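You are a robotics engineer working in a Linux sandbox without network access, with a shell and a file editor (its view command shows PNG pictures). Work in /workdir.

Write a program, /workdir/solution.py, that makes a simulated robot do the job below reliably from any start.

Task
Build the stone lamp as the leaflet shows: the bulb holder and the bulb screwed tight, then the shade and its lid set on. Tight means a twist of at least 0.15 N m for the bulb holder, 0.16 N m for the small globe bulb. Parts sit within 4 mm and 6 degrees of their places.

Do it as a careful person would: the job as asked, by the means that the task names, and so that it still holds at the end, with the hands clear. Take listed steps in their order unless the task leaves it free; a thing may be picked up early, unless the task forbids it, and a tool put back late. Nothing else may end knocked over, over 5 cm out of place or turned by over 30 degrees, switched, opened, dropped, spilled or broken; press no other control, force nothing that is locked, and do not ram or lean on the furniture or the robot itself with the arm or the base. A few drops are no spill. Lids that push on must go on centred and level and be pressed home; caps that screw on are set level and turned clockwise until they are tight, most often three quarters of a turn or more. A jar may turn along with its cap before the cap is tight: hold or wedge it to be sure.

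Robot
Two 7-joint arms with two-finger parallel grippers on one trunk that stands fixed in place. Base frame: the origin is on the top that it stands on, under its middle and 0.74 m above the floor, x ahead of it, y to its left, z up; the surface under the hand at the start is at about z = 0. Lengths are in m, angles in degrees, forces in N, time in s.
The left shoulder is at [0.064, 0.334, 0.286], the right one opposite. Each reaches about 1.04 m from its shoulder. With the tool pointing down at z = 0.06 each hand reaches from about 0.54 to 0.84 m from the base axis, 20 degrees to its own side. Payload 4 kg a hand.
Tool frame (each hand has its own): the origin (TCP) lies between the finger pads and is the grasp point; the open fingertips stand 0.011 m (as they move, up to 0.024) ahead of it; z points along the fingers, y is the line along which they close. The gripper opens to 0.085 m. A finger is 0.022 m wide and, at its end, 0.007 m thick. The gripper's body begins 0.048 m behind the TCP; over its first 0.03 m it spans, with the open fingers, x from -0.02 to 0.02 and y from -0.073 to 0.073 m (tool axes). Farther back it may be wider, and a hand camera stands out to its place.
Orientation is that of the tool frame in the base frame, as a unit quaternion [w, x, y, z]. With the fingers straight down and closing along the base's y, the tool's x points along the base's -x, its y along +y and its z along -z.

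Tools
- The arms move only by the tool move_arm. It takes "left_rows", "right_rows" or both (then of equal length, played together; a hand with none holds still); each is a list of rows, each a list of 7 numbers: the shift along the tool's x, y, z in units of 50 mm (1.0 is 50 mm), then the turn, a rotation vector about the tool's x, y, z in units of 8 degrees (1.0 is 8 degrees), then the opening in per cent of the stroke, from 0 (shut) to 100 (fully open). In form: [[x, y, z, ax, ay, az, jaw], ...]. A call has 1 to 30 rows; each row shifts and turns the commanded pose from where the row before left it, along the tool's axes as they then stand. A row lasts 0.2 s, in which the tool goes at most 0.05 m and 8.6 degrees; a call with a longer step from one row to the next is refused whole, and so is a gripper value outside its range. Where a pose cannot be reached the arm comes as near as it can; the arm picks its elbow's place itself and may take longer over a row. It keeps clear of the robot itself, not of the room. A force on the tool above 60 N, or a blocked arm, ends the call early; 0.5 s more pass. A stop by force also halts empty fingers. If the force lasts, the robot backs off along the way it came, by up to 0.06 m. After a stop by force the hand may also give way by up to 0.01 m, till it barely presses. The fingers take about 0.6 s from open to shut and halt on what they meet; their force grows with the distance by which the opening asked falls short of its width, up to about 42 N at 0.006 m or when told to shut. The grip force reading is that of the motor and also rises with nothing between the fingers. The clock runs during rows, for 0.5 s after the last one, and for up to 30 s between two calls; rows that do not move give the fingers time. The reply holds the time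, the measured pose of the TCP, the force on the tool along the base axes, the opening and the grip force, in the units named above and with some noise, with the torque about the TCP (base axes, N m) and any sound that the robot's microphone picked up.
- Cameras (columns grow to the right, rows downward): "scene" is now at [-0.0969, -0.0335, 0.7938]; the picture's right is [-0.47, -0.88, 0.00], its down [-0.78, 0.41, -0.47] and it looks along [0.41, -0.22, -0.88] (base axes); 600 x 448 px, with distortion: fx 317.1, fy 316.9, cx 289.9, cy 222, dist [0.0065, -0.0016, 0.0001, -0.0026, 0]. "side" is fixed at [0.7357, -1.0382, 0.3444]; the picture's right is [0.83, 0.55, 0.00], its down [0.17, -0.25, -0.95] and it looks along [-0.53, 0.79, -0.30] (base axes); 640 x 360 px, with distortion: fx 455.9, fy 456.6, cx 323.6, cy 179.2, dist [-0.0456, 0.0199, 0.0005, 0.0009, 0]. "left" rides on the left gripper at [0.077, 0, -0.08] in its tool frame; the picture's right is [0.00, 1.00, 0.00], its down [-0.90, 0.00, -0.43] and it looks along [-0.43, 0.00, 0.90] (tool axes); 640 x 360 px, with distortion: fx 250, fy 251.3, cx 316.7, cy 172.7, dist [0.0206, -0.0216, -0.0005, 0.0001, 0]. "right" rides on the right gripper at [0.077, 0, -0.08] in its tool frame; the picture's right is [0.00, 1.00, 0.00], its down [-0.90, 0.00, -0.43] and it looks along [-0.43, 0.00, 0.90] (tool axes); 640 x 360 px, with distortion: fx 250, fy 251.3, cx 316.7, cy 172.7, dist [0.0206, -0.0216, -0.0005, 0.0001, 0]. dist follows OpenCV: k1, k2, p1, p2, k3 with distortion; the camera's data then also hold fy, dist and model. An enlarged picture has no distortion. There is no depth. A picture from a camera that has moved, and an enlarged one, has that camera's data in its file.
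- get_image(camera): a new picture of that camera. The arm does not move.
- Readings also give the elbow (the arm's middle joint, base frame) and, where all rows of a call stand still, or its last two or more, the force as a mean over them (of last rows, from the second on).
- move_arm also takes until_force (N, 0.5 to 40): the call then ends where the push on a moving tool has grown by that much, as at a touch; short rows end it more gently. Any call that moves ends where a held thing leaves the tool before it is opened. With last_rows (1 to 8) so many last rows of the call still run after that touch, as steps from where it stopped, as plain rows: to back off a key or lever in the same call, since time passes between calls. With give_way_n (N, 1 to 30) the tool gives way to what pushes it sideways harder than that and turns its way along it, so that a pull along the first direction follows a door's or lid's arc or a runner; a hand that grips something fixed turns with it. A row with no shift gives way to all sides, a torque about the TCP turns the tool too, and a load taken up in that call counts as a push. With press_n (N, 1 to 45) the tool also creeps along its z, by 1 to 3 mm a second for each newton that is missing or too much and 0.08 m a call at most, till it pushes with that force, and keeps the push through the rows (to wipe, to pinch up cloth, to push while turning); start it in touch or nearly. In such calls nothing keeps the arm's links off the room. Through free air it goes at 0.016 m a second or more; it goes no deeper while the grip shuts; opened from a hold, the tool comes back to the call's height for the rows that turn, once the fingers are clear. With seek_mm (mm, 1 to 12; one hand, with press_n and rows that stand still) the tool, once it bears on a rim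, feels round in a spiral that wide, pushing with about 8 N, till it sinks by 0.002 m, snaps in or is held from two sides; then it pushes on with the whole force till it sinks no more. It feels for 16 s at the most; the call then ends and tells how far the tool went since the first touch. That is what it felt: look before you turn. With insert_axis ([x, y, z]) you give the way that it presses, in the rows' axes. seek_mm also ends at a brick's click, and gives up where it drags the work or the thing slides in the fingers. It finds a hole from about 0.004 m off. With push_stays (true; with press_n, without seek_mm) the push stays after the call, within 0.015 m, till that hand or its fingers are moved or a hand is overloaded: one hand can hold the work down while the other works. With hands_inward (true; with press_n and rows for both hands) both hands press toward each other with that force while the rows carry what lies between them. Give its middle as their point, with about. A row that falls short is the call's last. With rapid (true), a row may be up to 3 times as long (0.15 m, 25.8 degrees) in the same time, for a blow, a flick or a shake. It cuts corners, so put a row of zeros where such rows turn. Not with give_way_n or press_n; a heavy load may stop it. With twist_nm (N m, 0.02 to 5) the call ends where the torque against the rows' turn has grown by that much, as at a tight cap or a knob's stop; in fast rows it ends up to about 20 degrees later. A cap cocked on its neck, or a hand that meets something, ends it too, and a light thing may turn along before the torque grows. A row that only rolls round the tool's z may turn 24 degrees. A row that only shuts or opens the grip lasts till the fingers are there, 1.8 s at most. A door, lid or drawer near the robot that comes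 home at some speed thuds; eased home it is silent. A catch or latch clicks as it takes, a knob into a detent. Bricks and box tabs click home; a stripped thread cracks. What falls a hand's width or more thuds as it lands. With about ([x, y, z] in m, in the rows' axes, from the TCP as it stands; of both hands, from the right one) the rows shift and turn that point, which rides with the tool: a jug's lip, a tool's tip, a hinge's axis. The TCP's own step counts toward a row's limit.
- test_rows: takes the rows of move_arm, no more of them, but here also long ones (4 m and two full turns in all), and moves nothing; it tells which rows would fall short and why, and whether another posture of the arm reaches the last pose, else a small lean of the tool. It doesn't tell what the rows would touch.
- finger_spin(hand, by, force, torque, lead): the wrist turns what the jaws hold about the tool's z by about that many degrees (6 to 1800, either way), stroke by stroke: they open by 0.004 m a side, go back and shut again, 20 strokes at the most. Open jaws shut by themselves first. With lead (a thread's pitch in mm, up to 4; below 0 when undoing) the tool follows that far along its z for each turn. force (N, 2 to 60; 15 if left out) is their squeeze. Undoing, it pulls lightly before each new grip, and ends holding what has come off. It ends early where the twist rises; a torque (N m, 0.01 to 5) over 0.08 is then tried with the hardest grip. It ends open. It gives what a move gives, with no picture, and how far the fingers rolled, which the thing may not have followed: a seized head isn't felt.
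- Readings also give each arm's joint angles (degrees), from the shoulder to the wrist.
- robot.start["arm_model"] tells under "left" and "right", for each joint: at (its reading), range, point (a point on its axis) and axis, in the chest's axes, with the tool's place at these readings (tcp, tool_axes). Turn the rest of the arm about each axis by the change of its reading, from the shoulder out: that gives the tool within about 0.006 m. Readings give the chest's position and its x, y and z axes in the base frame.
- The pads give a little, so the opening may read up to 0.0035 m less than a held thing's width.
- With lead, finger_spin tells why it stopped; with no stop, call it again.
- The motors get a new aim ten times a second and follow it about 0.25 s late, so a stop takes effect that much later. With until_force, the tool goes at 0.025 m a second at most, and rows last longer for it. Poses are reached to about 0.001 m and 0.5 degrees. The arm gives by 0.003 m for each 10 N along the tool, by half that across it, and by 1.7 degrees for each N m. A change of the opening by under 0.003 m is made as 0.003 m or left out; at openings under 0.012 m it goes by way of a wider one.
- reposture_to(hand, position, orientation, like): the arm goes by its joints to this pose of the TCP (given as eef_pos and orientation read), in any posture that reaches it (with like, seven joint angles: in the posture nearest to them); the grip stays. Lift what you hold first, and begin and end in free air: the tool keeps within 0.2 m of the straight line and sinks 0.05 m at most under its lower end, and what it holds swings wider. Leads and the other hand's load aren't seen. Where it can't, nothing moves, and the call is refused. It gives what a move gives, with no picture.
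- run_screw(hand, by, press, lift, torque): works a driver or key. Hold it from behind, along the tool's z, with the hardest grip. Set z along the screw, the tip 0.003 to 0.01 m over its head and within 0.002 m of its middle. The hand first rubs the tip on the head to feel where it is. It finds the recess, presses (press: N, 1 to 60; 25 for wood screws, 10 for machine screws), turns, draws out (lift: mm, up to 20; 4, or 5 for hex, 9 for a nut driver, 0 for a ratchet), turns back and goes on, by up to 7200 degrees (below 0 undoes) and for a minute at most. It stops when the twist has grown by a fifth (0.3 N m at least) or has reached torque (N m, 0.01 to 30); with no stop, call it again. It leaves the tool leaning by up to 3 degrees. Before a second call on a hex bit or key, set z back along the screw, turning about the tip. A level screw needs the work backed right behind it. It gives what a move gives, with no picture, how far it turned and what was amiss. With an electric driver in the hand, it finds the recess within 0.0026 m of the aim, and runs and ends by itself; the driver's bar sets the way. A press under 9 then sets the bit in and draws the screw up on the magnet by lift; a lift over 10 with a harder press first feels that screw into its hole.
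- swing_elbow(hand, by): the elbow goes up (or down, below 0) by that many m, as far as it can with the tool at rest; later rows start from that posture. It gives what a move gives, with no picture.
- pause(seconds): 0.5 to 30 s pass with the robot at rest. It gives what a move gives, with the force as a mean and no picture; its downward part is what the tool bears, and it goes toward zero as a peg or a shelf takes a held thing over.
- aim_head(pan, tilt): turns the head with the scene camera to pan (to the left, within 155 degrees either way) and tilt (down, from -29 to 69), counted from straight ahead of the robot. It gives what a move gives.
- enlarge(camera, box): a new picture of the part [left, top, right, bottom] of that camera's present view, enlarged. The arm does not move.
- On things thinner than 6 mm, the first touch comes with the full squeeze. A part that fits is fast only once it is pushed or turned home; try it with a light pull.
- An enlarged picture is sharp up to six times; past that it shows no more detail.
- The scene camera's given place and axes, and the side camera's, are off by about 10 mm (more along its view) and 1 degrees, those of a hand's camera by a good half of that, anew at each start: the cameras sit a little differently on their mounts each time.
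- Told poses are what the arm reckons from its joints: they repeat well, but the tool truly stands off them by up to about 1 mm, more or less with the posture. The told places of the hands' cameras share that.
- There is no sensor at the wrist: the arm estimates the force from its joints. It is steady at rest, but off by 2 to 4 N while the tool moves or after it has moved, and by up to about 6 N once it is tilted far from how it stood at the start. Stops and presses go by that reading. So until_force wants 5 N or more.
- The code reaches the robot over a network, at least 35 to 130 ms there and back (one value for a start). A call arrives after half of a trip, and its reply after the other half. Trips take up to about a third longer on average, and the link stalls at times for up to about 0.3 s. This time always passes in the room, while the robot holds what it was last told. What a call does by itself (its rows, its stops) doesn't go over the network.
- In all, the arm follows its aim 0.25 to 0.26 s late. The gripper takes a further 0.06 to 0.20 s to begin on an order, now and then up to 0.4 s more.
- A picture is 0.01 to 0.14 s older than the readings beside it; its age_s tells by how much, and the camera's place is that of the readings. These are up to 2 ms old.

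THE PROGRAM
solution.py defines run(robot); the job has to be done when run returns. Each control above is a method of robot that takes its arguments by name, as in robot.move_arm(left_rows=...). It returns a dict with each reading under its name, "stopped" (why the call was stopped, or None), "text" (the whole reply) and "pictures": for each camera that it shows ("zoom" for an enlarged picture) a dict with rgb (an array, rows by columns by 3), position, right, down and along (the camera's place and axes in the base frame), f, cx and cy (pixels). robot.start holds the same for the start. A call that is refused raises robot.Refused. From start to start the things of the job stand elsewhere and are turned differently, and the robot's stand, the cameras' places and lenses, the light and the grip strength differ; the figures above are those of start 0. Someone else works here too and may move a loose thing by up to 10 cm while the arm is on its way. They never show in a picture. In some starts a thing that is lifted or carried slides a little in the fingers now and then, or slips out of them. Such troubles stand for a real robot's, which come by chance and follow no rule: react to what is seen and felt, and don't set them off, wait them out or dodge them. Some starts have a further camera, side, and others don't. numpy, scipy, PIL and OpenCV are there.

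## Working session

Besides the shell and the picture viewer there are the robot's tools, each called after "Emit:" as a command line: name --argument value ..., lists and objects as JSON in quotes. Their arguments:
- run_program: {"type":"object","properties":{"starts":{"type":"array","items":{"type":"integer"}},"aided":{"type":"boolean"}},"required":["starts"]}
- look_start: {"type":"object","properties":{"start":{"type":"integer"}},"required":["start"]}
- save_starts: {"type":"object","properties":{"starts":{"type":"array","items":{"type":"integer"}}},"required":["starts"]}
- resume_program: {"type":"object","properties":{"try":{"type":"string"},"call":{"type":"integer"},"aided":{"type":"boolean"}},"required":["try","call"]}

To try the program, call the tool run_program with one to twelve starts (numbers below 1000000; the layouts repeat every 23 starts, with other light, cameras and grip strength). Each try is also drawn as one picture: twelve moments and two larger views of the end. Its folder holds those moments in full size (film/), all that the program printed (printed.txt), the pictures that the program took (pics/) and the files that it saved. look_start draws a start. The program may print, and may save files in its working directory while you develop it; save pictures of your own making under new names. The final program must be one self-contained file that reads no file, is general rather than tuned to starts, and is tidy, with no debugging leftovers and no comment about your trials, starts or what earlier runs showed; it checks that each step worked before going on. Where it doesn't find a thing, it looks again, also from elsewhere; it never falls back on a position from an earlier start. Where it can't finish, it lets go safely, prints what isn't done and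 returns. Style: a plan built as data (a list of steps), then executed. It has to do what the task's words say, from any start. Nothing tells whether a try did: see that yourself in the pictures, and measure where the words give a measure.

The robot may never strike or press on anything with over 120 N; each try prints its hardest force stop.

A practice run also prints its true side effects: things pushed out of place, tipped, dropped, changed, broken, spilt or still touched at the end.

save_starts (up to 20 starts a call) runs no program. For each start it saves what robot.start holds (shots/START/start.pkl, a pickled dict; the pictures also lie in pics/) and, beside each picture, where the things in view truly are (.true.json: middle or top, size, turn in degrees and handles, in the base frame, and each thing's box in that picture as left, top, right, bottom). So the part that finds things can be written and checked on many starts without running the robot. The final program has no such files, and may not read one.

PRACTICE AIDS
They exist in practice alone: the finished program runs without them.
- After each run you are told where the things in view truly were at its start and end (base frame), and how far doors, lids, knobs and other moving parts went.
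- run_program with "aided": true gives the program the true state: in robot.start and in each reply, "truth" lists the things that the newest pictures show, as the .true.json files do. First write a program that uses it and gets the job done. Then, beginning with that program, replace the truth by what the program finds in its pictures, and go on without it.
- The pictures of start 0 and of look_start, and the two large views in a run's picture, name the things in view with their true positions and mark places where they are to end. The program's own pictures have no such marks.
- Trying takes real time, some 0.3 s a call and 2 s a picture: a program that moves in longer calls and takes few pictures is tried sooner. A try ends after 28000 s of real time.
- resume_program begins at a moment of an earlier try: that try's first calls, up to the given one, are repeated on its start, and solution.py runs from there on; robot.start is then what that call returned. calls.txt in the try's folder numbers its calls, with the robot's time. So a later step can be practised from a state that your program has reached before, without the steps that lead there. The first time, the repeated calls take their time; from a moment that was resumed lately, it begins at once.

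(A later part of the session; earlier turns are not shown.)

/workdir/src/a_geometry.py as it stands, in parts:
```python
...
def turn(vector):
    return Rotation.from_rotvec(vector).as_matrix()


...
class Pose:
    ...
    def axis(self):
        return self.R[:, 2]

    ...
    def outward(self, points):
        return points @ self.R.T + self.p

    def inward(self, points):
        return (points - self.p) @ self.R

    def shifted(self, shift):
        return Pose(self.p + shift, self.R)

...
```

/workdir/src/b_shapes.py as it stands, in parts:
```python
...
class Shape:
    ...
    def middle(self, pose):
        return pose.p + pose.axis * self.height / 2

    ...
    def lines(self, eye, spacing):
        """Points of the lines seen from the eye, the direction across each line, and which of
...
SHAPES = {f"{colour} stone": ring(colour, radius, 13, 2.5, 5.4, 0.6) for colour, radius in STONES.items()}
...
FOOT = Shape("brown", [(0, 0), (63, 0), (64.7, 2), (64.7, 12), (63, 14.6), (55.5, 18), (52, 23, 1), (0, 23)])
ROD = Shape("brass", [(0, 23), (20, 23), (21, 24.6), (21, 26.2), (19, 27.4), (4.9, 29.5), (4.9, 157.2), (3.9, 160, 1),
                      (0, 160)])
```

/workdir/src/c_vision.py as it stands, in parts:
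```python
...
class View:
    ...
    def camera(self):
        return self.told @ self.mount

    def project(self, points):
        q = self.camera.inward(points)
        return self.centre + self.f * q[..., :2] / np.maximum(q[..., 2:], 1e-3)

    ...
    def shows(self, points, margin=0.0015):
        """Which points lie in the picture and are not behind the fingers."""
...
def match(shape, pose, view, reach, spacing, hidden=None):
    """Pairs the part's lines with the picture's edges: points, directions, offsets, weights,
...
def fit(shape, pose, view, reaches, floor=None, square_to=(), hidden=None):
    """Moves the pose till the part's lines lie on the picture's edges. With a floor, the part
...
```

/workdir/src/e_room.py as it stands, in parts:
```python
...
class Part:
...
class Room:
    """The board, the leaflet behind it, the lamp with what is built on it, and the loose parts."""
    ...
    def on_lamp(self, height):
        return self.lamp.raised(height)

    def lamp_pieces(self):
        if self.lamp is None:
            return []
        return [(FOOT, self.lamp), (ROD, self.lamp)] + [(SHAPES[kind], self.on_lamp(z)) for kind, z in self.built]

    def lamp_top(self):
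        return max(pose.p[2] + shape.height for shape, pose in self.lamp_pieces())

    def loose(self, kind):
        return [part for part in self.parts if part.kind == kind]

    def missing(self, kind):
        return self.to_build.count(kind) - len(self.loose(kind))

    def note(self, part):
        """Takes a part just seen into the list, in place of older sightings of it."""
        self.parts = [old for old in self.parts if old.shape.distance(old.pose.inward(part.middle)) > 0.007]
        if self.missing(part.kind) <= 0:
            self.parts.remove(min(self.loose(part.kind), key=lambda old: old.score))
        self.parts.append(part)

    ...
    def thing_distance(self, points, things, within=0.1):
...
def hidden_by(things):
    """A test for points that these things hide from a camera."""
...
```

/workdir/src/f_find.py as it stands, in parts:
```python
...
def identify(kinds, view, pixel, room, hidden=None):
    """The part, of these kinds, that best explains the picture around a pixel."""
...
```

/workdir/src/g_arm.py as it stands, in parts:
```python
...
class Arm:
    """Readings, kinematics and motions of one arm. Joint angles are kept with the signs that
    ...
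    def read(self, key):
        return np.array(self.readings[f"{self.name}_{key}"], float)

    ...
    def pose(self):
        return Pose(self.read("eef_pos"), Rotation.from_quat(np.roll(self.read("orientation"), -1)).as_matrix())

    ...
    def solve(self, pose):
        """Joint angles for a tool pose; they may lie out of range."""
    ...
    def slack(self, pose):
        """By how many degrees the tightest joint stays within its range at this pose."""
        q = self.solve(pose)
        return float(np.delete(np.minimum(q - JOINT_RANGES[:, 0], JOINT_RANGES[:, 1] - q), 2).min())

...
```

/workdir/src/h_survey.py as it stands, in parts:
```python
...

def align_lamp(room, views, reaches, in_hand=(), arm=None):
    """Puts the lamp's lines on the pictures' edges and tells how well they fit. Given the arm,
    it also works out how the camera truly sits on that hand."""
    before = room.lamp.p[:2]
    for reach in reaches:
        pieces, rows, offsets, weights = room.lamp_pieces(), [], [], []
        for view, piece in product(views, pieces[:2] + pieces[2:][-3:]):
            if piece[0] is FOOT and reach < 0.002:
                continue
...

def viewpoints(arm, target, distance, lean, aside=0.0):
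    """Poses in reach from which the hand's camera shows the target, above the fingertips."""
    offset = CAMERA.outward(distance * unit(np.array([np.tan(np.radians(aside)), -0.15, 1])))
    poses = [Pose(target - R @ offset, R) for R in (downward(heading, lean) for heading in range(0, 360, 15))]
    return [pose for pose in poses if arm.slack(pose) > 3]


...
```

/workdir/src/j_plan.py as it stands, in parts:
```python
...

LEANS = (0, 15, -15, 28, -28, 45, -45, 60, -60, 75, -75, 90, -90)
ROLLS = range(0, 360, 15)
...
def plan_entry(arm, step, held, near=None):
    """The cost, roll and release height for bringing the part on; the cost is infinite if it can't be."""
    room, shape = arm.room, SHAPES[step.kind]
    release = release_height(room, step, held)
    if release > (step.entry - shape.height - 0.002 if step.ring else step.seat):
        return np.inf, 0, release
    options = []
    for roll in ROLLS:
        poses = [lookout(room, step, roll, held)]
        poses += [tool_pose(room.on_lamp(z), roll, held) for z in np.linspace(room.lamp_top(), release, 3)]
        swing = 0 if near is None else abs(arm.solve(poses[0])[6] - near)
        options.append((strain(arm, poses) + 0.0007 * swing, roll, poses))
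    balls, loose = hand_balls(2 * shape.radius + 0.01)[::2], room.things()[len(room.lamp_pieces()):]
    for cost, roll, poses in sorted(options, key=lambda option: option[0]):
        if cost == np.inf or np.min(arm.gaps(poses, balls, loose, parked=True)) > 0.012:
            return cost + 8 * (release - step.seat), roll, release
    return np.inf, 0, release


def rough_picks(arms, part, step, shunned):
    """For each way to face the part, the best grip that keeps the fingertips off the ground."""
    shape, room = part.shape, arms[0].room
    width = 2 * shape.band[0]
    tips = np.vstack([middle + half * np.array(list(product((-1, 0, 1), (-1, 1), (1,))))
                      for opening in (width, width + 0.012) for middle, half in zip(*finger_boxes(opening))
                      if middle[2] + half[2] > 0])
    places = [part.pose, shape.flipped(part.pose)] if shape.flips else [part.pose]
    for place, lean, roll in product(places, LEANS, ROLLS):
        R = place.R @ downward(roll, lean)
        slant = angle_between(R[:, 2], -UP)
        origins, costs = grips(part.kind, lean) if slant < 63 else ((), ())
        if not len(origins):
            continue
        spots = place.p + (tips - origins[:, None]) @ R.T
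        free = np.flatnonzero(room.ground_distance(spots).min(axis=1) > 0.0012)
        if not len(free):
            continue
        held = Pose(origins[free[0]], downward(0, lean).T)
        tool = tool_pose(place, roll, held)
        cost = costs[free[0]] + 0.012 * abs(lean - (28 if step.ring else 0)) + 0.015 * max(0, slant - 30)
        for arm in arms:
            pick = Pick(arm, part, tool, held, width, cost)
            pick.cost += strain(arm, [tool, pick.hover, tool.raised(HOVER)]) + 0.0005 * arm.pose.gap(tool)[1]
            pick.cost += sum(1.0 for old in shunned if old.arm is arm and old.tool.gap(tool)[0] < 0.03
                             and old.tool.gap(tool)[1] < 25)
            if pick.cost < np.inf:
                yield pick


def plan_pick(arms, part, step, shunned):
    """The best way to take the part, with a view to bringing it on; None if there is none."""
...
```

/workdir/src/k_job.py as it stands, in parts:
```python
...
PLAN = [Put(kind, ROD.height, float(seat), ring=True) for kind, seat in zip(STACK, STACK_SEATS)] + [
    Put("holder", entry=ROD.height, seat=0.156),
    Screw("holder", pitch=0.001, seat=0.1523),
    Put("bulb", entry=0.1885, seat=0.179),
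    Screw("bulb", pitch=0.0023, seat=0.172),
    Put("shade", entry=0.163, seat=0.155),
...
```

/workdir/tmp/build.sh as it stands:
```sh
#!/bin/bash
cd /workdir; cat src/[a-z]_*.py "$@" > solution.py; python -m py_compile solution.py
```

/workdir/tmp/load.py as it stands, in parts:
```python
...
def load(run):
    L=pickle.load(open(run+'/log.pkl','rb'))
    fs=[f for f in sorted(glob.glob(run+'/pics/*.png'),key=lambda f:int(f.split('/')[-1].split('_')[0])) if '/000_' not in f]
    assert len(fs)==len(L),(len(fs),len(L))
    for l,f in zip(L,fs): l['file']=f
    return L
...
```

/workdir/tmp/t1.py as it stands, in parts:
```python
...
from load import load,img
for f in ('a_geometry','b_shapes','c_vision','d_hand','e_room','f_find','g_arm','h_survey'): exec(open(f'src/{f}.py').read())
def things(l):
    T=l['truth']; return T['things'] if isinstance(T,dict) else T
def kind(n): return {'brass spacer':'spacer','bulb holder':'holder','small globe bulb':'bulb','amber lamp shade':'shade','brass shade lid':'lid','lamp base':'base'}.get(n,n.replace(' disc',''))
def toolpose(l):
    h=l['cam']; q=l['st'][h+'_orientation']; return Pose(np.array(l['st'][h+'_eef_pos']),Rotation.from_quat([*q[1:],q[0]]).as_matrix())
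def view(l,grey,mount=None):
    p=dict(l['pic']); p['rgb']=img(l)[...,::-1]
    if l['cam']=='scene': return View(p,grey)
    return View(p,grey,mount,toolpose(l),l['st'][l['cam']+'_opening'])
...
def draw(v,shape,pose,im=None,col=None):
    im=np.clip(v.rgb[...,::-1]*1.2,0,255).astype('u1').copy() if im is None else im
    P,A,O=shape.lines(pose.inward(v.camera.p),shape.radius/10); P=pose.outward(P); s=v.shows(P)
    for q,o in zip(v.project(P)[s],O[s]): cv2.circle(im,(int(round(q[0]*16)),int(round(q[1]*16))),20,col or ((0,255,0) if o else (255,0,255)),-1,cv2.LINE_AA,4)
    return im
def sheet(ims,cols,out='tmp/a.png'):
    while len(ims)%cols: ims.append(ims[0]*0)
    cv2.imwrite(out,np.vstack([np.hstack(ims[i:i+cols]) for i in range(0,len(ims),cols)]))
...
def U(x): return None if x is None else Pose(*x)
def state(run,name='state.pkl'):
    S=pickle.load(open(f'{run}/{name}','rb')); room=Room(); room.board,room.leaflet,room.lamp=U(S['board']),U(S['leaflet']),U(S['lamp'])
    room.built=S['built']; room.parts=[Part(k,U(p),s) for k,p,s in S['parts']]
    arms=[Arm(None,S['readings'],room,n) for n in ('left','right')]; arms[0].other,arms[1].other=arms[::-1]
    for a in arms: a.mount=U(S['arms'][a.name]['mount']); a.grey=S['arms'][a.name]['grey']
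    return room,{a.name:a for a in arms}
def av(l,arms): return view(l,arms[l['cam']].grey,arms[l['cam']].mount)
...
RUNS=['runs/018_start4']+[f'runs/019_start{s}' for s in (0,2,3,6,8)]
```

```bash
cd /workdir && sed -i "s/'g_arm','h_survey')/'g_arm','h_survey','i_scan','j_plan','k_job')/" tmp/t1.py && cat > tmp/t14.py <<'E'
exec(open('tmp/t1.py').read())
def lean_of(held): return np.degrees(np.arctan2(held.axis[0],-held.axis[2]))
def plan_all(room,arms,name):
    room.built=[]; room.to_build=[s.kind for s in PLAN if isinstance(s,Put)]; out=[]; t0=time.time()
    for st in PLAN:
        if isinstance(st,Screw): room.built[-1]=st.kind,st.seat; continue
        picks=[]
        for part in sorted(room.loose(st.kind), key=lambda part: -room.thing_distance(part.middle[None], room.things(but=part))[0]):
            picks+=filter(None,[plan_pick(list(arms.values()),part,st,[])])
            if picks and picks[-1].cost<3: break
        if not picks: out.append(f"{st.kind[:3]}:NONE"); 
        else:
            p=min(picks,key=lambda p:p.cost); room.parts.remove(p.part); c,roll,rel=plan_entry(p.arm,st,p.held)
            out.append(f"{st.kind[:3]}{p.part.pose.tilt:.0f}:{p.arm.name[0]} b{lean_of(p.held):.0f} s{p.tool.tilt and 180-p.tool.tilt:.0f} c{p.cost:.1f} d{(rel-st.seat)*1e3:.0f}")
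        room.built.append((st.kind,st.seat))
    print(name,f'{time.time()-t0:.0f}s',' | '.join(out))
if __name__=='__main__':
  M=pickle.load(open('tmp/mounts.pkl','rb'))
  for run in RUNS[int(sys.argv[1]):int(sys.argv[2])]:
    L=load(run); room,arms=state(run); room.to_build=[s.kind for s in PLAN if isinstance(s,Put)]
    for h,a in arms.items(): a.mount=U(M[run,h])
    for l in L:
        if not l['tag'].startswith('far'): continue
        v=av(l,arms); T=[t for t in things(l) if t['name']==l['tag'][4:]]
        if not T: continue
        t=min(T,key=lambda t:np.linalg.norm(v.project(np.array(t['centre']))-[320,180]))
        room.note(identify([kind(t['name'])],v,v.project(np.array(t['centre'])),room))
    plan_all(room,arms,run[-6:])
E
python3 tmp/t14.py 0 3 & python3 tmp/t14.py 3 6; wait
```

```text
start4 24s gre0:r b45 s45 c1.2 d0 | spa50:r b45 s22 c1.3 d2 | red0:r b28 s28 c1.0 d34 | spa0:r b0 s0 c1.0 d26 | blu0:r b28 s28 c0.7 d10 | spa0:r b0 s0 c0.9 d4 | yel0:l b28 s28 c0.9 d0 | spa0:r b0 s0 c0.8 d0 | pur0:r b28 s28 c0.7 d0 | spa0:r b0 s0 c1.0 d0 | whi0:r b28 s28 c0.6 d0 | hol0:r b0 s0 c0.2 d0 | bul0:l b0 s0 c0.3 d0 | sha17:l b0 s17 c0.2 d0 | lid21:l b0 s21 c0.4 d0
start0 17s gre0:l b28 s28 c1.1 d56 | spa0:r b28 s28 c1.0 d0 | red0:l b28 s28 c0.9 d34 | spa0:r b28 s28 c1.0 d0 | blu0:l b28 s28 c0.7 d10 | spa0:r b0 s0 c0.9 d4 | yel0:r b28 s28 c0.7 d0 | spa0:r b0 s0 c0.8 d0 | pur0:l b28 s28 c0.6 d0 | spa0:r b0 s0 c0.8 d0 | whi25:l b28 s3 c0.4 d0 | hol0:r b-15 s15 c0.4 d0 | bul76:r b-45 s31 c0.8 d0 | sha0:r b0 s0 c0.2 d0 | lid0:r b0 s0 c0.4 d0
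start2 17s gre0:r b28 s28 c1.1 d56 | spa0:r b28 s28 c1.0 d0 | red14:l b28 s16 c0.7 d0 | spa0:r b28 s28 c1.0 d0 | blu0:r b28 s28 c0.7 d10 | spa0:r b0 s0 c0.9 d4 | yel0:l b28 s28 c0.8 d0 | spa0:r b0 s0 c0.8 d0 | pur0:r b28 s28 c0.7 d0 | spa0:r b0 s0 c0.8 d0 | whi27:l b28 s14 c0.6 d0 | hol0:r b0 s0 c0.2 d0 | bul100:r b60 s40 c1.2 d0 | sha0:l b0 s0 c0.2 d0 | lid0:l b0 s0 c0.4 d0
start3 20s gre0:r b28 s28 c1.1 d56 | spa45:r b45 s18 c1.3 d0 | red19:r b45 s29 c0.7 d0 | spa0:l b0 s0 c1.0 d26 | blu0:r b28 s28 c0.8 d10 | spa0:r b15 s15 c1.0 d2 | yel0:r b28 s28 c0.7 d0 | spa0:l b0 s0 c0.8 d0 | pur0:r b28 s28 c0.6 d0 | spa0:l b0 s0 c0.9 d0 | whi0:r b0 s0 c0.7 d0 | hol0:l b0 s0 c0.2 d0 | bul74:l b45 s29 c0.8 d0 | sha0:l b-15 s15 c0.3 d0 | lid16:l b15 s4 c0.6 d0
start6 19s gre0:r b28 s28 c1.1 d56 | spa0:l b28 s28 c1.0 d0 | red0:r b28 s28 c0.9 d34 | spa0:l b28 s28 c1.0 d0 | blu0:r b28 s28 c0.7 d10 | spa0:r b0 s0 c0.9 d4 | yel24:r b28 s9 c0.6 d0 | spa89:r b45 s44 c1.4 d8 | pur0:l b28 s28 c0.6 d0 | spa0:l b0 s0 c0.9 d0 | whi31:r b60 s31 c1.2 d0 | hol0:l b0 s0 c0.2 d0 | bul75:l b-60 s16 c1.0 d0 | sha14:r b0 s14 c0.1 d0 | lid0:l b0 s0 c0.4 d0
start8 21s gre0:l b28 s28 c1.1 d56 | spa0:r b28 s28 c1.2 d0 | red16:l b28 s12 c0.7 d0 | spa0:l b28 s28 c1.1 d0 | blu0:l b28 s28 c0.8 d10 | spa0:l b15 s15 c1.0 d2 | yel20:l b28 s8 c0.4 d0 | spa0:r b15 s15 c1.1 d0 | pur0:l b28 s28 c0.7 d0 | spa0:r b15 s15 c1.0 d0 | whi0:l b-15 s15 c1.1 d0 | hol0:l b-28 s28 c0.6 d0 | bul73:l b-45 s28 c0.8 d0 | sha0:r b0 s0 c0.2 d0 | lid0:r b0 s0 c0.5 d0
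```

```bash
cd /workdir && python3 - <<'E'
s=open('src/j_plan.py').read()
s=s.replace("LEANS = (0, 15, -15, 28, -28, 45","LEANS = (0, 15, -15, 32, -32, 45").replace("abs(lean - (28 if step.ring else 0))","abs(lean - (32 if step.ring else 0))").replace("8 * (release - step.seat)","15 * (release - step.seat)").replace("0.015 * max(0, slant - 30)","0.015 * max(0, slant - 33)")
open('src/j_plan.py','w').write(s)
E
cat > tmp/dev.py <<'E'
import pickle, time, sys, traceback
LOG=[]; TRUTH={}; TAG=['']; DBG=open('dbg.txt','w')
def dbg(*a): print(*a,file=DBG,flush=True)
def _picture(self, box=(0,0,640,360)):
    r=self.robot.enlarge(camera=self.name, box=[float(v) for v in box]); p=r['pictures']['zoom']
    f=sys._getframe(); names=[]
    while f: names.append(f.f_code.co_name); f=f.f_back
    rm=self.room
    LOG.append(dict(tag=TAG[0],by=[n for n in names[1:9] if n not in('view','close_up','w') and n[0]!='<'][:3],cam=self.name,box=box,pic={k:v for k,v in p.items() if k!='rgb'},truth=r.get('truth'),
        st={k:v for k,v in self.readings.items() if k.startswith(('left','right','t','chest')) and k not in('text','truth')},grey=self.grey,mount=(self.mount.p,self.mount.R),shape=p['rgb'].shape,
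        room=_room(rm),held=self.held and (self.held.kind,_p(self.held.pose))))
    return p
Arm.picture=_picture
def _p(x): return None if x is None else (x.p,x.R)
def _room(r): return dict(board=_p(r.board),leaflet=_p(r.leaflet),lamp=_p(r.lamp),built=list(r.built),to_build=list(r.to_build),parts=[(p.kind,_p(p.pose),p.score) for p in r.parts])
def dump(b,name='state.pkl'):
    pickle.dump(dict(**_room(b.room),arms={a.name:dict(mount=_p(a.mount),grey=a.grey) for a in b.arms},readings={k:v for k,v in b.arms[0].readings.items() if k not in('pictures','truth')}),open(name,'wb'))
    pickle.dump(LOG,open('log.pkl','wb'))
def _wrap(owner,name,after):
    old=globals()[name] if owner is None else getattr(owner,name)
    def w(*a,**k):
        pre=after(None,a,k,None,True)
        r=old(*a,**k); after(r,a,k,pre,False); return r
    if owner is None: globals()[name]=w
    else: setattr(owner,name,w)
def mm(v): return np.round(np.asarray(v)*1e3,1).tolist()
def _lean(h): return round(float(np.degrees(np.arctan2(h.axis[0],-h.axis[2]))),1)
NC=[0]
def _call(r,a,k,pre,first):
    if first: NC[0]+=1; return
    if r.get('stopped') or r.get('heard'): dbg('   !',a[0].name,a[1],[x for x in k if 'rows' not in x],r['t'],str(r.get('stopped'))[:70],r.get('heard') or '',mm(a[0].pose.p),r.get('fingers rolled') or '')
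_wrap(Arm,'call',_call)
def _survey(r,a,k,pre,first):
    if not first: b=a[0]; dump(b,'survey.pkl'); dbg('survey',len(LOG),'missing',[k for k in SHAPES if b.room.missing(k)],' '.join(f"{p.kind[:3]}{p.score*100:.0f}" for p in b.room.parts))
_wrap(Builder,'survey',_survey)
def _end(r,a,k,pre,first):
    dump(a[0])
    if not first: _print('cpu',round(time.process_time()),'t',a[0].arms[0].readings['t'],'pics',len(LOG),'calls',NC[0],'built',len(a[0].room.built))
_wrap(Builder,'withdraw',_end)
def _aim(r,a,k,pre,first):
    if first: TAG[0]=f'{len(a[0].room.built)} {a[1].kind}'; return
    dbg(TAG[0],r.arm.name,'pic',len(LOG)-1,'at',mm(r.part.middle),'tilt',round(r.part.pose.tilt),'score',round(r.part.score,2),'lean',_lean(r.held),'slant',round(180-r.tool.tilt),'cost',round(r.cost,2),'slack',round(r.arm.slack(r.tool)))
_wrap(Builder,'aim',_aim)
def _grip(r,a,k,pre,first):
    arm=a[1]
    if first: return arm.held.pose
    h=arm.held.pose; dbg('   grip pic',len(LOG)-1,'open',mm(arm.opening),'moved',mm(h.p-pre.p),'lean',_lean(h))
_wrap(Builder,'check_grip',_grip)
def _al(r,a,k,pre,first):
    if first: return a[0].lamp.p
    if TAG[0]: dbg('   lamp pic',len(LOG)-1,'moved',mm((a[0].lamp.p-pre)[:2]),'score',round(r,2))
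_wrap(None,'align_lamp',_al)
def _lg(r,a,k,pre,first):
    arm=a[1]
    if first and arm.held is not None: dbg('   release z',mm((arm.pose@arm.held.pose).p[2]-arm.room.lamp.p[2]),'F',arm.read('contact_force').round(1))
_wrap(Builder,'let_go',_lg)
def _merit(r,a,k,pre,first):
    if not first and sys._getframe(2).f_code.co_name=='is_seated':
        L=sys._getframe(2).f_locals; dbg('   seated pic',len(LOG)-1,'merit',round(r,2),'off',mm(a[0].middle(a[1])-L['target']),'tilt',round(a[1].tilt,1))
_wrap(None,'merit',_merit)
def _tw(r,a,k,pre,first):
    if not first: DBG.write(f' {r:.2f}')
_wrap(Arm,'twist',_tw)
_print=print
def print(*a,**k):
    if 'file' in k: return _print(*a,**k)
    dbg('##',len(LOG),*a)
    if not str(a[0]).startswith('Done'): _print(*a)
E
tmp/build.sh tmp/dev.py; python3 tmp/t14.py 1 2
```

```text
start0 14s gre0:l b32 s32 c0.7 d2 | spa0:r b32 s32 c1.1 d0 | red0:l b32 s32 c0.6 d0 | spa0:r b32 s32 c1.1 d0 | blu0:l b32 s32 c0.7 d0 | spa0:r b0 s0 c0.9 d4 | yel0:r b32 s32 c0.6 d0 | spa0:r b0 s0 c0.9 d0 | pur0:l b32 s32 c0.6 d0 | spa0:r b0 s0 c0.9 d0 | whi25:r b32 s7 c0.4 d0 | hol0:r b-15 s15 c0.4 d0 | bul76:r b-45 s31 c0.8 d0 | sha0:r b0 s0 c0.2 d0 | lid0:r b0 s0 c0.4 d0
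```

Emit:
run_program --starts '[0,4]'

```text
start 0: the program ran to its end; ended at 433 s after 290 calls; force stops 0; side effects: none; picture: runs/020_start0/film.png
truly, at the start (base frame, m): green stone disc middle [0.409, -0.009, 0.019], turned -180.0 degrees; brass spacer middle [0.458, -0.504, 0.017], turned -87.0 degrees; red stone disc middle [0.304, 0.035, 0.019], turned -160.0 degrees; brass spacer middle [0.417, -0.529, 0.017], turned 83.0 degrees; blue stone disc middle [0.28, -0.363, 0.019], turned -167.0 degrees; brass spacer middle [0.501, -0.466, 0.017], turned -122.0 degrees; yellow stone disc middle [0.322, 0.14, 0.007], turned -10.0 degrees; brass spacer middle [0.398, -0.421, 0.017], turned 121.0 degrees; purple stone disc middle [0.475, -0.084, 0.019], turned -130.0 degrees; brass spacer middle [0.358, -0.632, 0.005], turned 119.0 degrees; white stone disc middle [0.239, -0.046, 0.014], turned 131.0 degrees; amber lamp shade middle [0.375, -0.344, 0.051], turned 177.0 degrees; brass shade lid middle [0.503, -0.595, 0.026], turned -30.0 degrees; bulb holder middle [0.302, -0.454, 0.03], turned 170.0 degrees; small globe bulb middle [0.431, -0.6, 0.025], turned -3.0 degrees; lamp leaflet middle [0.627, -0.03, 0.133], turned -90.0 degrees
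truly, at the end (base frame, m): green stone disc middle [0.346, -0.215, 0.048], turned 180.0 degrees; brass spacer middle [0.345, -0.215, 0.086], turned -48.0 degrees; red stone disc middle [0.304, 0.035, 0.019], turned -160.0 degrees; brass spacer middle [0.345, -0.214, 0.095], turned 97.0 degrees; blue stone disc middle [0.28, -0.363, 0.019], turned -167.0 degrees; brass spacer middle [0.345, -0.215, 0.077], turned -126.0 degrees; yellow stone disc middle [0.322, 0.14, 0.007], turned -10.0 degrees; brass spacer middle [0.345, -0.214, 0.068], turned 135.0 degrees; purple stone disc middle [0.475, -0.084, 0.019], turned -130.0 degrees; brass spacer middle [0.345, -0.215, 0.059], turned 164.0 degrees; white stone disc middle [0.239, -0.046, 0.014], turned 131.0 degrees; amber lamp shade middle [0.375, -0.344, 0.051], turned 177.0 degrees; brass shade lid middle [0.503, -0.595, 0.026], turned -30.0 degrees; bulb holder middle [0.302, -0.454, 0.03], turned 170.0 degrees; small globe bulb middle [0.431, -0.6, 0.025], turned -3.0 degrees
truly, parts that move: iron heat dial turns from 0 (shut) to 270 (open) degrees: 0 at the start, 0 to 0 on the way, 0 at the end
Stopped: the spacer is nowhere to be seen. Not done: put the spacer on; put the red stone on; put the spacer on; put the blue stone on; put the spacer on; put the yellow stone on; put the spacer on; put the purple stone on; put the spacer on; put the white stone on; put the holder on; screw the holder tight; put the bulb on; screw the bulb tight; put the shade on; put the lid on.
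cpu 43 t 432.6 pics 117 calls 173 built 1

start 4: the program ran to its end; ended at 366 s after 258 calls; force stops 0; side effects: none; picture: runs/020_start4/film.png
truly, at the start (base frame, m): green stone disc middle [0.34, 0.485, 0.019], turned -90.0 degrees; brass spacer middle [0.383, 0.149, 0.017], turned 126.0 degrees; red stone disc middle [0.372, 0.316, 0.019], turned -22.0 degrees; brass spacer middle [0.239, 0.19, 0.017], turned -103.0 degrees; blue stone disc middle [0.152, 0.463, 0.019], turned 34.0 degrees; brass spacer middle [0.338, 0.126, 0.017], turned 95.0 degrees; yellow stone disc middle [0.37, 0.637, 0.007], turned -138.0 degrees; brass spacer middle [0.409, 0.22, 0.017], turned 58.0 degrees; purple stone disc middle [0.386, 0.395, 0.019], turned -87.0 degrees; brass spacer middle [0.274, -0.117, 0.011], turned 146.0 degrees; white stone disc middle [0.26, 0.448, 0.019], turned -95.0 degrees; amber lamp shade middle [0.432, 0.037, 0.046], turned 63.0 degrees; brass shade lid middle [0.423, -0.094, 0.022], turned 21.0 degrees; bulb holder middle [0.211, 0.089, 0.03], turned -79.0 degrees; small globe bulb middle [0.22, -0.065, 0.044], turned -90.0 degrees; lamp leaflet middle [0.527, 0.47, 0.133], turned -90.0 degrees
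truly, at the end (base frame, m): green stone disc middle [0.245, 0.285, 0.048], turned -30.0 degrees; brass spacer middle [0.245, 0.286, 0.086], turned 157.0 degrees; red stone disc middle [0.372, 0.316, 0.019], turned -22.0 degrees; brass spacer middle [0.245, 0.286, 0.095], turned -65.0 degrees; blue stone disc middle [0.152, 0.463, 0.019], turned 34.0 degrees; brass spacer middle [0.245, 0.286, 0.077], turned 125.0 degrees; yellow stone disc middle [0.37, 0.637, 0.007], turned -138.0 degrees; brass spacer middle [0.245, 0.285, 0.068], turned 87.0 degrees; purple stone disc middle [0.386, 0.395, 0.019], turned -87.0 degrees; brass spacer middle [0.244, 0.286, 0.059], turned -76.0 degrees; white stone disc middle [0.26, 0.448, 0.019], turned -95.0 degrees; amber lamp shade middle [0.432, 0.037, 0.046], turned 63.0 degrees; brass shade lid middle [0.424, -0.094, 0.022], turned 21.0 degrees; bulb holder middle [0.211, 0.089, 0.03], turned -79.0 degrees; small globe bulb middle [0.22, -0.065, 0.044], turned -90.0 degrees
Trying again to put the spacer on: the jaws closed to 0 mm, which is not the spacer's width.
Trying again to put the spacer on: no hand can get at the spacer.
Stopped: it did not work in several attempts. Not done: put the spacer on; put the red stone on; put the spacer on; put the blue stone on; put the spacer on; put the yellow stone on; put the spacer on; put the purple stone on; put the spacer on; put the white stone on; put the holder on; screw the holder tight; put the bulb on; screw the bulb tight; put the shade on; put the lid on.
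cpu 47 t 365.6 pics 102 calls 156 built 1
```

```bash
cd /workdir && head -42 runs/020_start0/dbg.txt | cut -c1-200; cat > tmp/sh.py <<'E'
exec(open('tmp/t1.py').read())
def roomof(l):
    S=l['room']; room=Room(); room.board,room.leaflet,room.lamp=U(S['board']),U(S['leaflet']),U(S['lamp'])
    room.built=list(S['built']); room.to_build=list(S['to_build']); room.parts=[Part(k,U(p),s) for k,p,s in S['parts']]; return room
def lv(l): return view(l,l['grey'],U(l['mount']))
def armof(l,room):
    arms=[Arm(None,l['st'],room,n) for n in ('left','right')]; arms[0].other,arms[1].other=arms[::-1]
    a=[a for a in arms if a.name==l['cam']][0]; a.mount=U(l['mount']); a.grey=l['grey']; return a
if __name__=='__main__':
    L=load('runs/'+sys.argv[1]); ims=[]
    for i in sys.argv[3:]:
        raw=i.endswith('r'); i=int(i.strip('r')); l=L[i]; v=lv(l); nx=L[min(i+1,len(L)-1)]; room=roomof(nx); im=np.clip(v.rgb[...,::-1]*1.2,0,255).astype('u1').copy()
        T=room.things()+([(SHAPES[nx['held'][0]],toolpose(l)@U(nx['held'][1]))] if nx['held'] and l['held'] else [])
        for s,p in ([] if raw else T):
            P,A,O=s.lines(p.inward(v.camera.p),s.radius/8); P=p.outward(P); k=v.shows(P)&~hidden_by([t for t in T if t[1] is not p or t[0] is not s])(v,P)
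            for q,o in zip(v.project(P)[k],O[k]): cv2.circle(im,(int(round(q[0]*16)),int(round(q[1]*16))),16,((0,255,0) if o else (255,0,255)),-1,cv2.LINE_AA,4)
        cv2.putText(im,f"{i} {l['by'][0]} {l['tag']}",(4,16),0,.6,(0,255,255),1); ims.append(cv2.resize(im,None,fx=.75,fy=.75,interpolation=cv2.INTER_AREA))
    sheet(ims,int(sys.argv[2]))
E
```

```text
survey 58 missing [] sha50 yel45 hol67 whi56 gre55 red52 blu54 pur64 spa63 spa62 spa65 spa57 bul23 lid65 spa54
0 green stone left pic 59 at [408.6, -8.3, 18.5] tilt 0 score 0.5 lean 32.0 slant 32 cost 0.63 slack 16
   grip pic 60 open 58.0 moved [-1.9, -0.8, 1.0] lean 34.1
   lamp pic 61 moved [-0.9, 0.5] score 0.41
   release z 30.9 F [ 0.6 -0.1  0.2]
   seated pic 62 merit 0.48 off [0.3, -0.2, -1.1] tilt 0.3
## 63 Done: put the green stone on.
1 spacer right pic 64 at [358.3, -631.8, 4.5] tilt 0 score 0.7 lean 32.0 slant 32 cost 1.08 slack 19
   grip pic 65 open 22.0 moved [0.6, -0.0, -0.5] lean 31.8
   lamp pic 66 moved [0.7, -0.5] score 0.42
   release z 42.6 F [ 0.2 -0.7  0.6]
   seated pic 67 merit 0.88 off [0.3, -0.3, 6.1] tilt 2.2
   seated pic 68 merit 0.88 off [0.4, -0.3, 6.0] tilt 2.3
1 spacer right pic 70 at [398.2, -420.1, 16.4] tilt 0 score 0.67 lean 32.0 slant 32 cost 1.14 slack 12
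   grip pic 71 open 22.0 moved [0.3, -0.3, -0.5] lean 31.9
   lamp pic 72 moved [-0.1, -0.1] score 0.42
   ! right move_arm ['until_force'] 183.6 stopped in row 6 (right hand): the force on the tool changed by as muc  [347.1, -220.4, 190.2] 
   release z 150.8 F [ 0.6 -0.7 -0.9]
   ! right move_arm [] 184.6 None thud [347.1, -220.5, 190.1] 
   seated pic 73 merit 0.84 off [-0.3, 1.0, 15.2] tilt 1.9
   seated pic 74 merit 0.84 off [-0.2, 1.2, 15.5] tilt 1.1
1 spacer right pic 76 at [501.5, -465.2, 16.4] tilt 0 score 0.7 lean 32.0 slant 32 cost 1.07 slack 17
   grip pic 77 open 22.0 moved [0.4, -0.0, -0.8] lean 31.9
   lamp pic 78 moved [-0.0, 0.2] score 0.41
   ! right move_arm ['until_force'] 209.8 stopped in row 6 (right hand): the force on the tool changed by as muc  [346.5, -219.7, 190.4] 
   release z 151.3 F [ 0.1  0.3 -0.9]
   ! right move_arm [] 210.8 None thud [346.5, -219.6, 190.3] 
   seated pic 79 merit 0.83 off [0.1, 0.6, 24.0] tilt 6.0
   seated pic 80 merit 0.82 off [0.1, 0.6, 24.3] tilt 5.9
1 spacer right pic 82 at [458.6, -503.2, 16.4] tilt 0 score 0.67 lean 32.0 slant 32 cost 1.07 slack 22
   grip pic 83 open 22.0 moved [1.2, -0.5, -0.4] lean 32.3
   lamp pic 84 moved [-0.1, 0.0] score 0.44
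   ! right move_arm ['until_force'] 236.3 stopped in row 6 (right hand): the force on the tool changed by as muc  [347.0, -220.6, 190.0] 
   release z 151.0 F [-0.2 -1.2 -0.9]
   seated pic 85 merit 0.84 off [-0.1, 0.8, 34.5] tilt 4.8
   seated pic 86 merit 0.82 off [-0.0, 0.8, 34.3] tilt 5.1
1 spacer right pic 88 at [417.6, -528.5, 16.4] tilt 0 score 0.67 lean 32.0 slant 32 cost 1.09 slack 14
   grip pic 89 open 21.5 moved [0.8, -0.6, -0.7] lean 31.8
   lamp pic 90 moved [-0.0, 0.0] score 0.41
   ! right move_arm ['until_force'] 266.6 stopped in row 24 (right hand): the force on the tool changed by as mu  [346.7, -219.8, 117.1] 
   release z 78.1 F [ 0.7 -0.8 -0.8]
   seated pic 91 merit 0.84 off [0.3, 0.9, 44.0] tilt 1.5
```

```bash
cd /workdir && python3 tmp/sh.py 020_start0 3 60 61 62 64 65 66 67r 68r 73r
```

```text
(no output)
```

View /workdir/tmp/a.png

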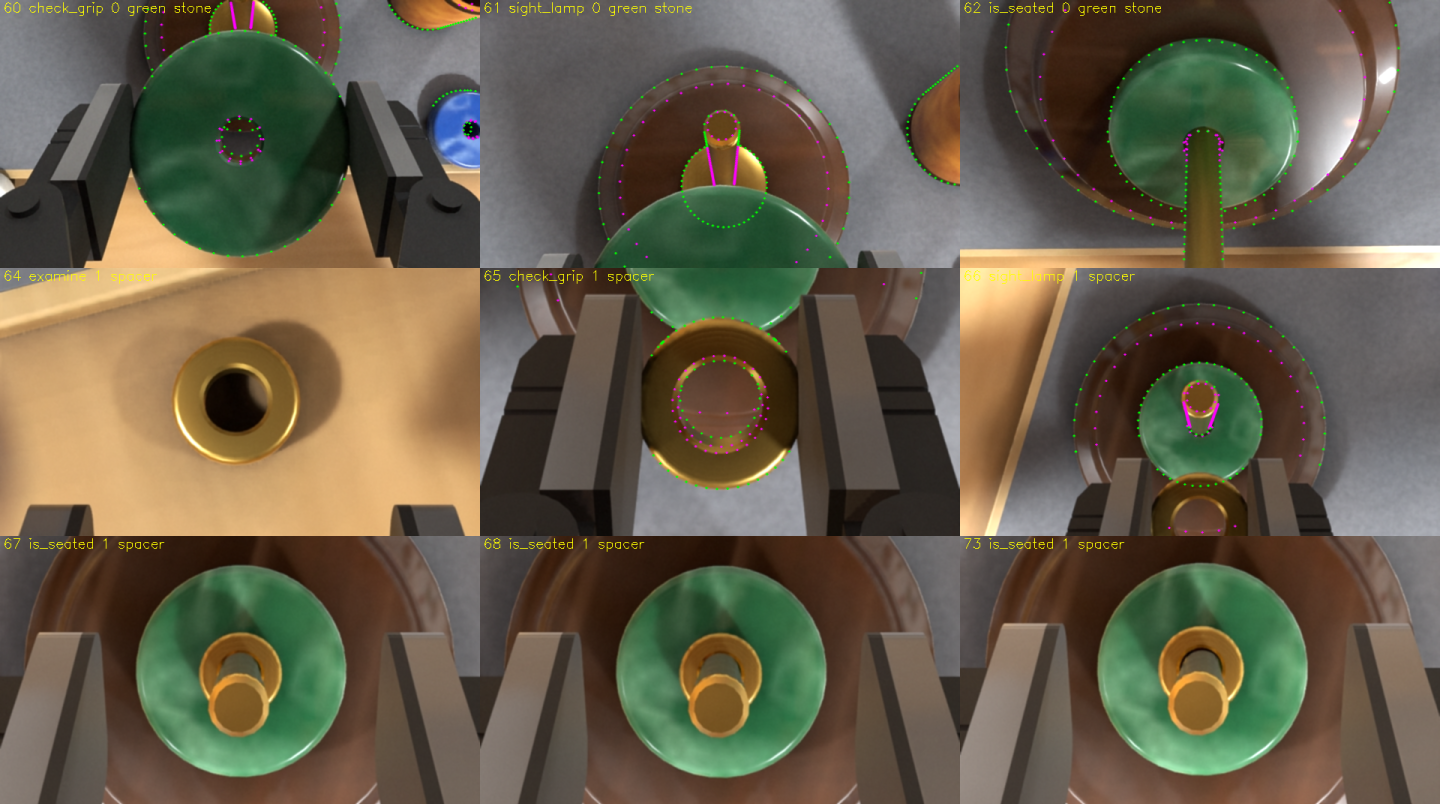

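```bash
cd /workdir && grep -v "seated\|lamp pic" runs/020_start4/dbg.txt | cut -c1-170
```

```text
survey 58 missing [] sha34 hol51 whi47 yel41 gre51 red55 blu34 pur52 spa48 spa51 spa44 spa45 bul46 lid61 spa46
0 green stone right pic 59 at [339.9, 486.0, 18.5] tilt 0 score 0.46 lean 32.0 slant 32 cost 0.63 slack 23
   grip pic 60 open 58.0 moved [-0.0, -0.0, -0.2] lean 33.0
   release z 33.6 F [ 0.  -3.7  1.1]
## 63 Done: put the green stone on.
1 spacer right pic 64 at [273.9, -115.8, 10.6] tilt 48 score 0.48 lean 32.0 slant 19 cost 1.2 slack 4
   grip pic 65 open 22.1 moved [2.6, -0.5, -2.4] lean 32.5
   grip pic 67 open 22.1 moved [-0.7, 0.5, 0.5] lean 33.0
   ! right move_arm ['until_force'] 169.7 stopped in row 4 (right hand): the force on the tool changed by as muc  [237.9, 280.5, 196.2] 
   release z 47.3 F [ 2.9 -1.9  0. ]
1 spacer right pic 72 at [409.4, 220.4, 16.5] tilt 0 score 0.57 lean 32.0 slant 32 cost 1.03 slack 21
   grip pic 73 open 22.1 moved [0.9, -0.0, -0.1] lean 32.5
   ! right move_arm ['until_force'] 216.1 stopped in row 30 (right hand): the force on the tool changed by as mu  [240.3, 280.7, 91.1] 
   release z 51.7 F [ 2.2 -1.9 -0.3]
1 spacer right pic 78 at [338.3, 126.3, 16.4] tilt 0 score 0.58 lean 32.0 slant 32 cost 1.03 slack 16
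   grip pic 79 open 22.1 moved [-0.2, -0.4, -0.3] lean 32.6
   ! right move_arm ['until_force'] 241.0 stopped in row 4 (right hand): the force on the tool changed by as muc  [241.3, 282.2, 198.7] 
   ! right move_arm ['until_force'] 255.6 stopped in row 7 (right hand): the force on the tool changed by as muc  [241.2, 282.0, 100.1] 
   release z 60.3 F [ 3.1 -4.1  0.5]
1 spacer right pic 84 at [383.2, 149.5, 16.4] tilt 0 score 0.63 lean 32.0 slant 32 cost 1.03 slack 16
   grip pic 85 open 21.6 moved [0.5, -0.3, -0.0] lean 32.3
   ! right move_arm ['until_force'] 288.8 stopped in row 26 (right hand): the force on the tool changed by as mu  [241.0, 281.4, 108.9] 
   release z 69.2 F [ 3.2 -2.   0.1]
1 spacer right pic 90 at [238.9, 190.5, 16.5] tilt 0 score 0.64 lean 32.0 slant 32 cost 1.16 slack 11
## 91 Trying again to put the spacer on: the jaws closed to 0 mm, which is not the spacer's width.
1 spacer right pic 96 at [272.6, 149.3, 16.4] tilt 0 score 0.57 lean 32.0 slant 32 cost 1.03 slack 20
   grip pic 97 open 22.1 moved [0.8, -0.5, -0.9] lean 32.6
   ! right move_arm ['until_force'] 353.1 stopped in row 25 (right hand): the force on the tool changed by as mu  [241.1, 281.6, 117.6] 
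   release z 78.8 F [ 1.7 -2.1 -0.9]
## 101 Trying again to put the spacer on: no hand can get at the spacer.
## 102 Stopped: it did not work in several attempts. Not done: put the spacer on; put the red stone on; put the spacer on; put the blue stone on; put the spacer on; put t
```

```bash
cd /workdir && python3 - <<'E'
s=open('src/h_survey.py').read()
a=s.index('def align_lamp('); b=s.index('def viewpoints(')
s=s[:a]+'''def align_lamp(room, views, reaches, in_hand=(), above=0.0, arm=None):
    """Puts the lamp's lines above some height on the pictures' edges and tells how well they
    fit. Given the arm, it also works out how the camera truly sits on that hand."""
    before = room.lamp.p[:2]
    for reach in reaches:
        pieces, rows, offsets, weights = room.lamp_pieces(), [], [], []
        for view, piece in product(views, pieces):
            if piece[0] is FOOT and reach < 0.002 or piece[1].p[2] + piece[0].height < above:
                continue
            others = [other for other in pieces if other is not piece] + room.things()[len(pieces):] + list(in_hand)
            points, across, offset, weight, *_ = match(*piece, view, reach, 0.001 if above else 0.002, hidden_by(others))
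            camera, high = view.camera, points[:, 2] > above
            rows.append(np.hstack([across[:, :2], -across @ camera.R, np.cross(across, points - camera.p) @ camera.R])[high])
            offsets.append(offset[high])
            weights.append(weight[high])
        rows, offsets, weights = np.vstack(rows), np.concatenate(offsets), np.concatenate(weights)
        firm, off = np.diag([0.7] * 2 + [1e4] * 6), np.zeros(8)
        if above:
            off[:2] = room.lamp.p[:2] - before
        if arm is not None:
            firm = np.diag([0.1, 0.1, 0.4, 0.4, 0.1, 0.2, 0.2, 0.2])
            off[2:] = *arm.mount.p, *Rotation.from_matrix(arm.mount.R).as_rotvec()
        step = solve(rows, offsets, weights, reach, firm, -firm @ off)
        room.lamp = room.lamp.shifted([*step[:2], 0])
        if arm is not None:
            arm.mount = arm.mount @ Pose(step[2:5], turn(step[5:]))
            for view in views:
                view.mount = arm.mount
    return float(np.sum(weights / (1 + (offsets / 0.0006) ** 2)) / max(len(weights), 40))


'''+s[b:]
open('src/h_survey.py','w').write(s)
E
cat > tmp/t15.py <<'E'
__name__='x'; exec(open('tmp/sh.py').read())
ims=[]
for run in sys.argv[1:]:
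    L=load('runs/'+run); out=[]
    for i,l in enumerate(L):
        if l['by'][0]!='sight_lamp' or not l['held']: continue
        v=lv(l); room=roomof(l); ih=[(SHAPES[l['held'][0]],toolpose(l)@U(l['held'][1]))]
        sc=align_lamp(room,[v],(0.003,0.002,0.0012,0.001),ih,room.lamp_top()-.025)
        out.append(f"{i}{l['cam'][0]} {np.round(room.lamp.p[:2]*1e3,1)} was {np.round(U(L[i+1]['room']['lamp']).p[:2]*1e3,1)} {sc:.2f}")
        im=draw(v,ROD,room.lamp); c=v.project(room.on_lamp(.16).p).astype(int); M=np.float32([[2,0,120-2*c[0]],[0,2,120-2*c[1]]]); ims.append(cv2.warpAffine(im,M,(240,240)))
    print('\n'.join(out))
sheet(ims,7)
E
python3 tmp/t15.py 020_start0 020_start4
```

```text
61l [ 344.3 -214.2] was [ 344.4 -214.2] 0.53
66r [ 344.7 -214.6] was [ 345.1 -214.7] 0.46
72r [ 344.8 -214.6] was [ 345.  -214.8] 0.40
78r [ 344.8 -214.5] was [ 345.  -214.7] 0.44
84r [ 344.6 -214.5] was [ 344.9 -214.7] 0.45
90r [ 344.6 -214.6] was [ 344.8 -214.6] 0.46
61r [244.6 285.4] was [244.5 285.6] 0.41
66r [244.9 285.7] was [244.7 285.8] 0.51
68r [245.  285.7] was [244.8 285.8] 0.52
74r [245.3 285.6] was [244.8 285.8] 0.36
80r [245.7 285.1] was [244.6 286.1] 0.32
86r [245.  285.9] was [244.7 285.9] 0.34
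98r [245. 286.] was [244.7 286.1] 0.31
```

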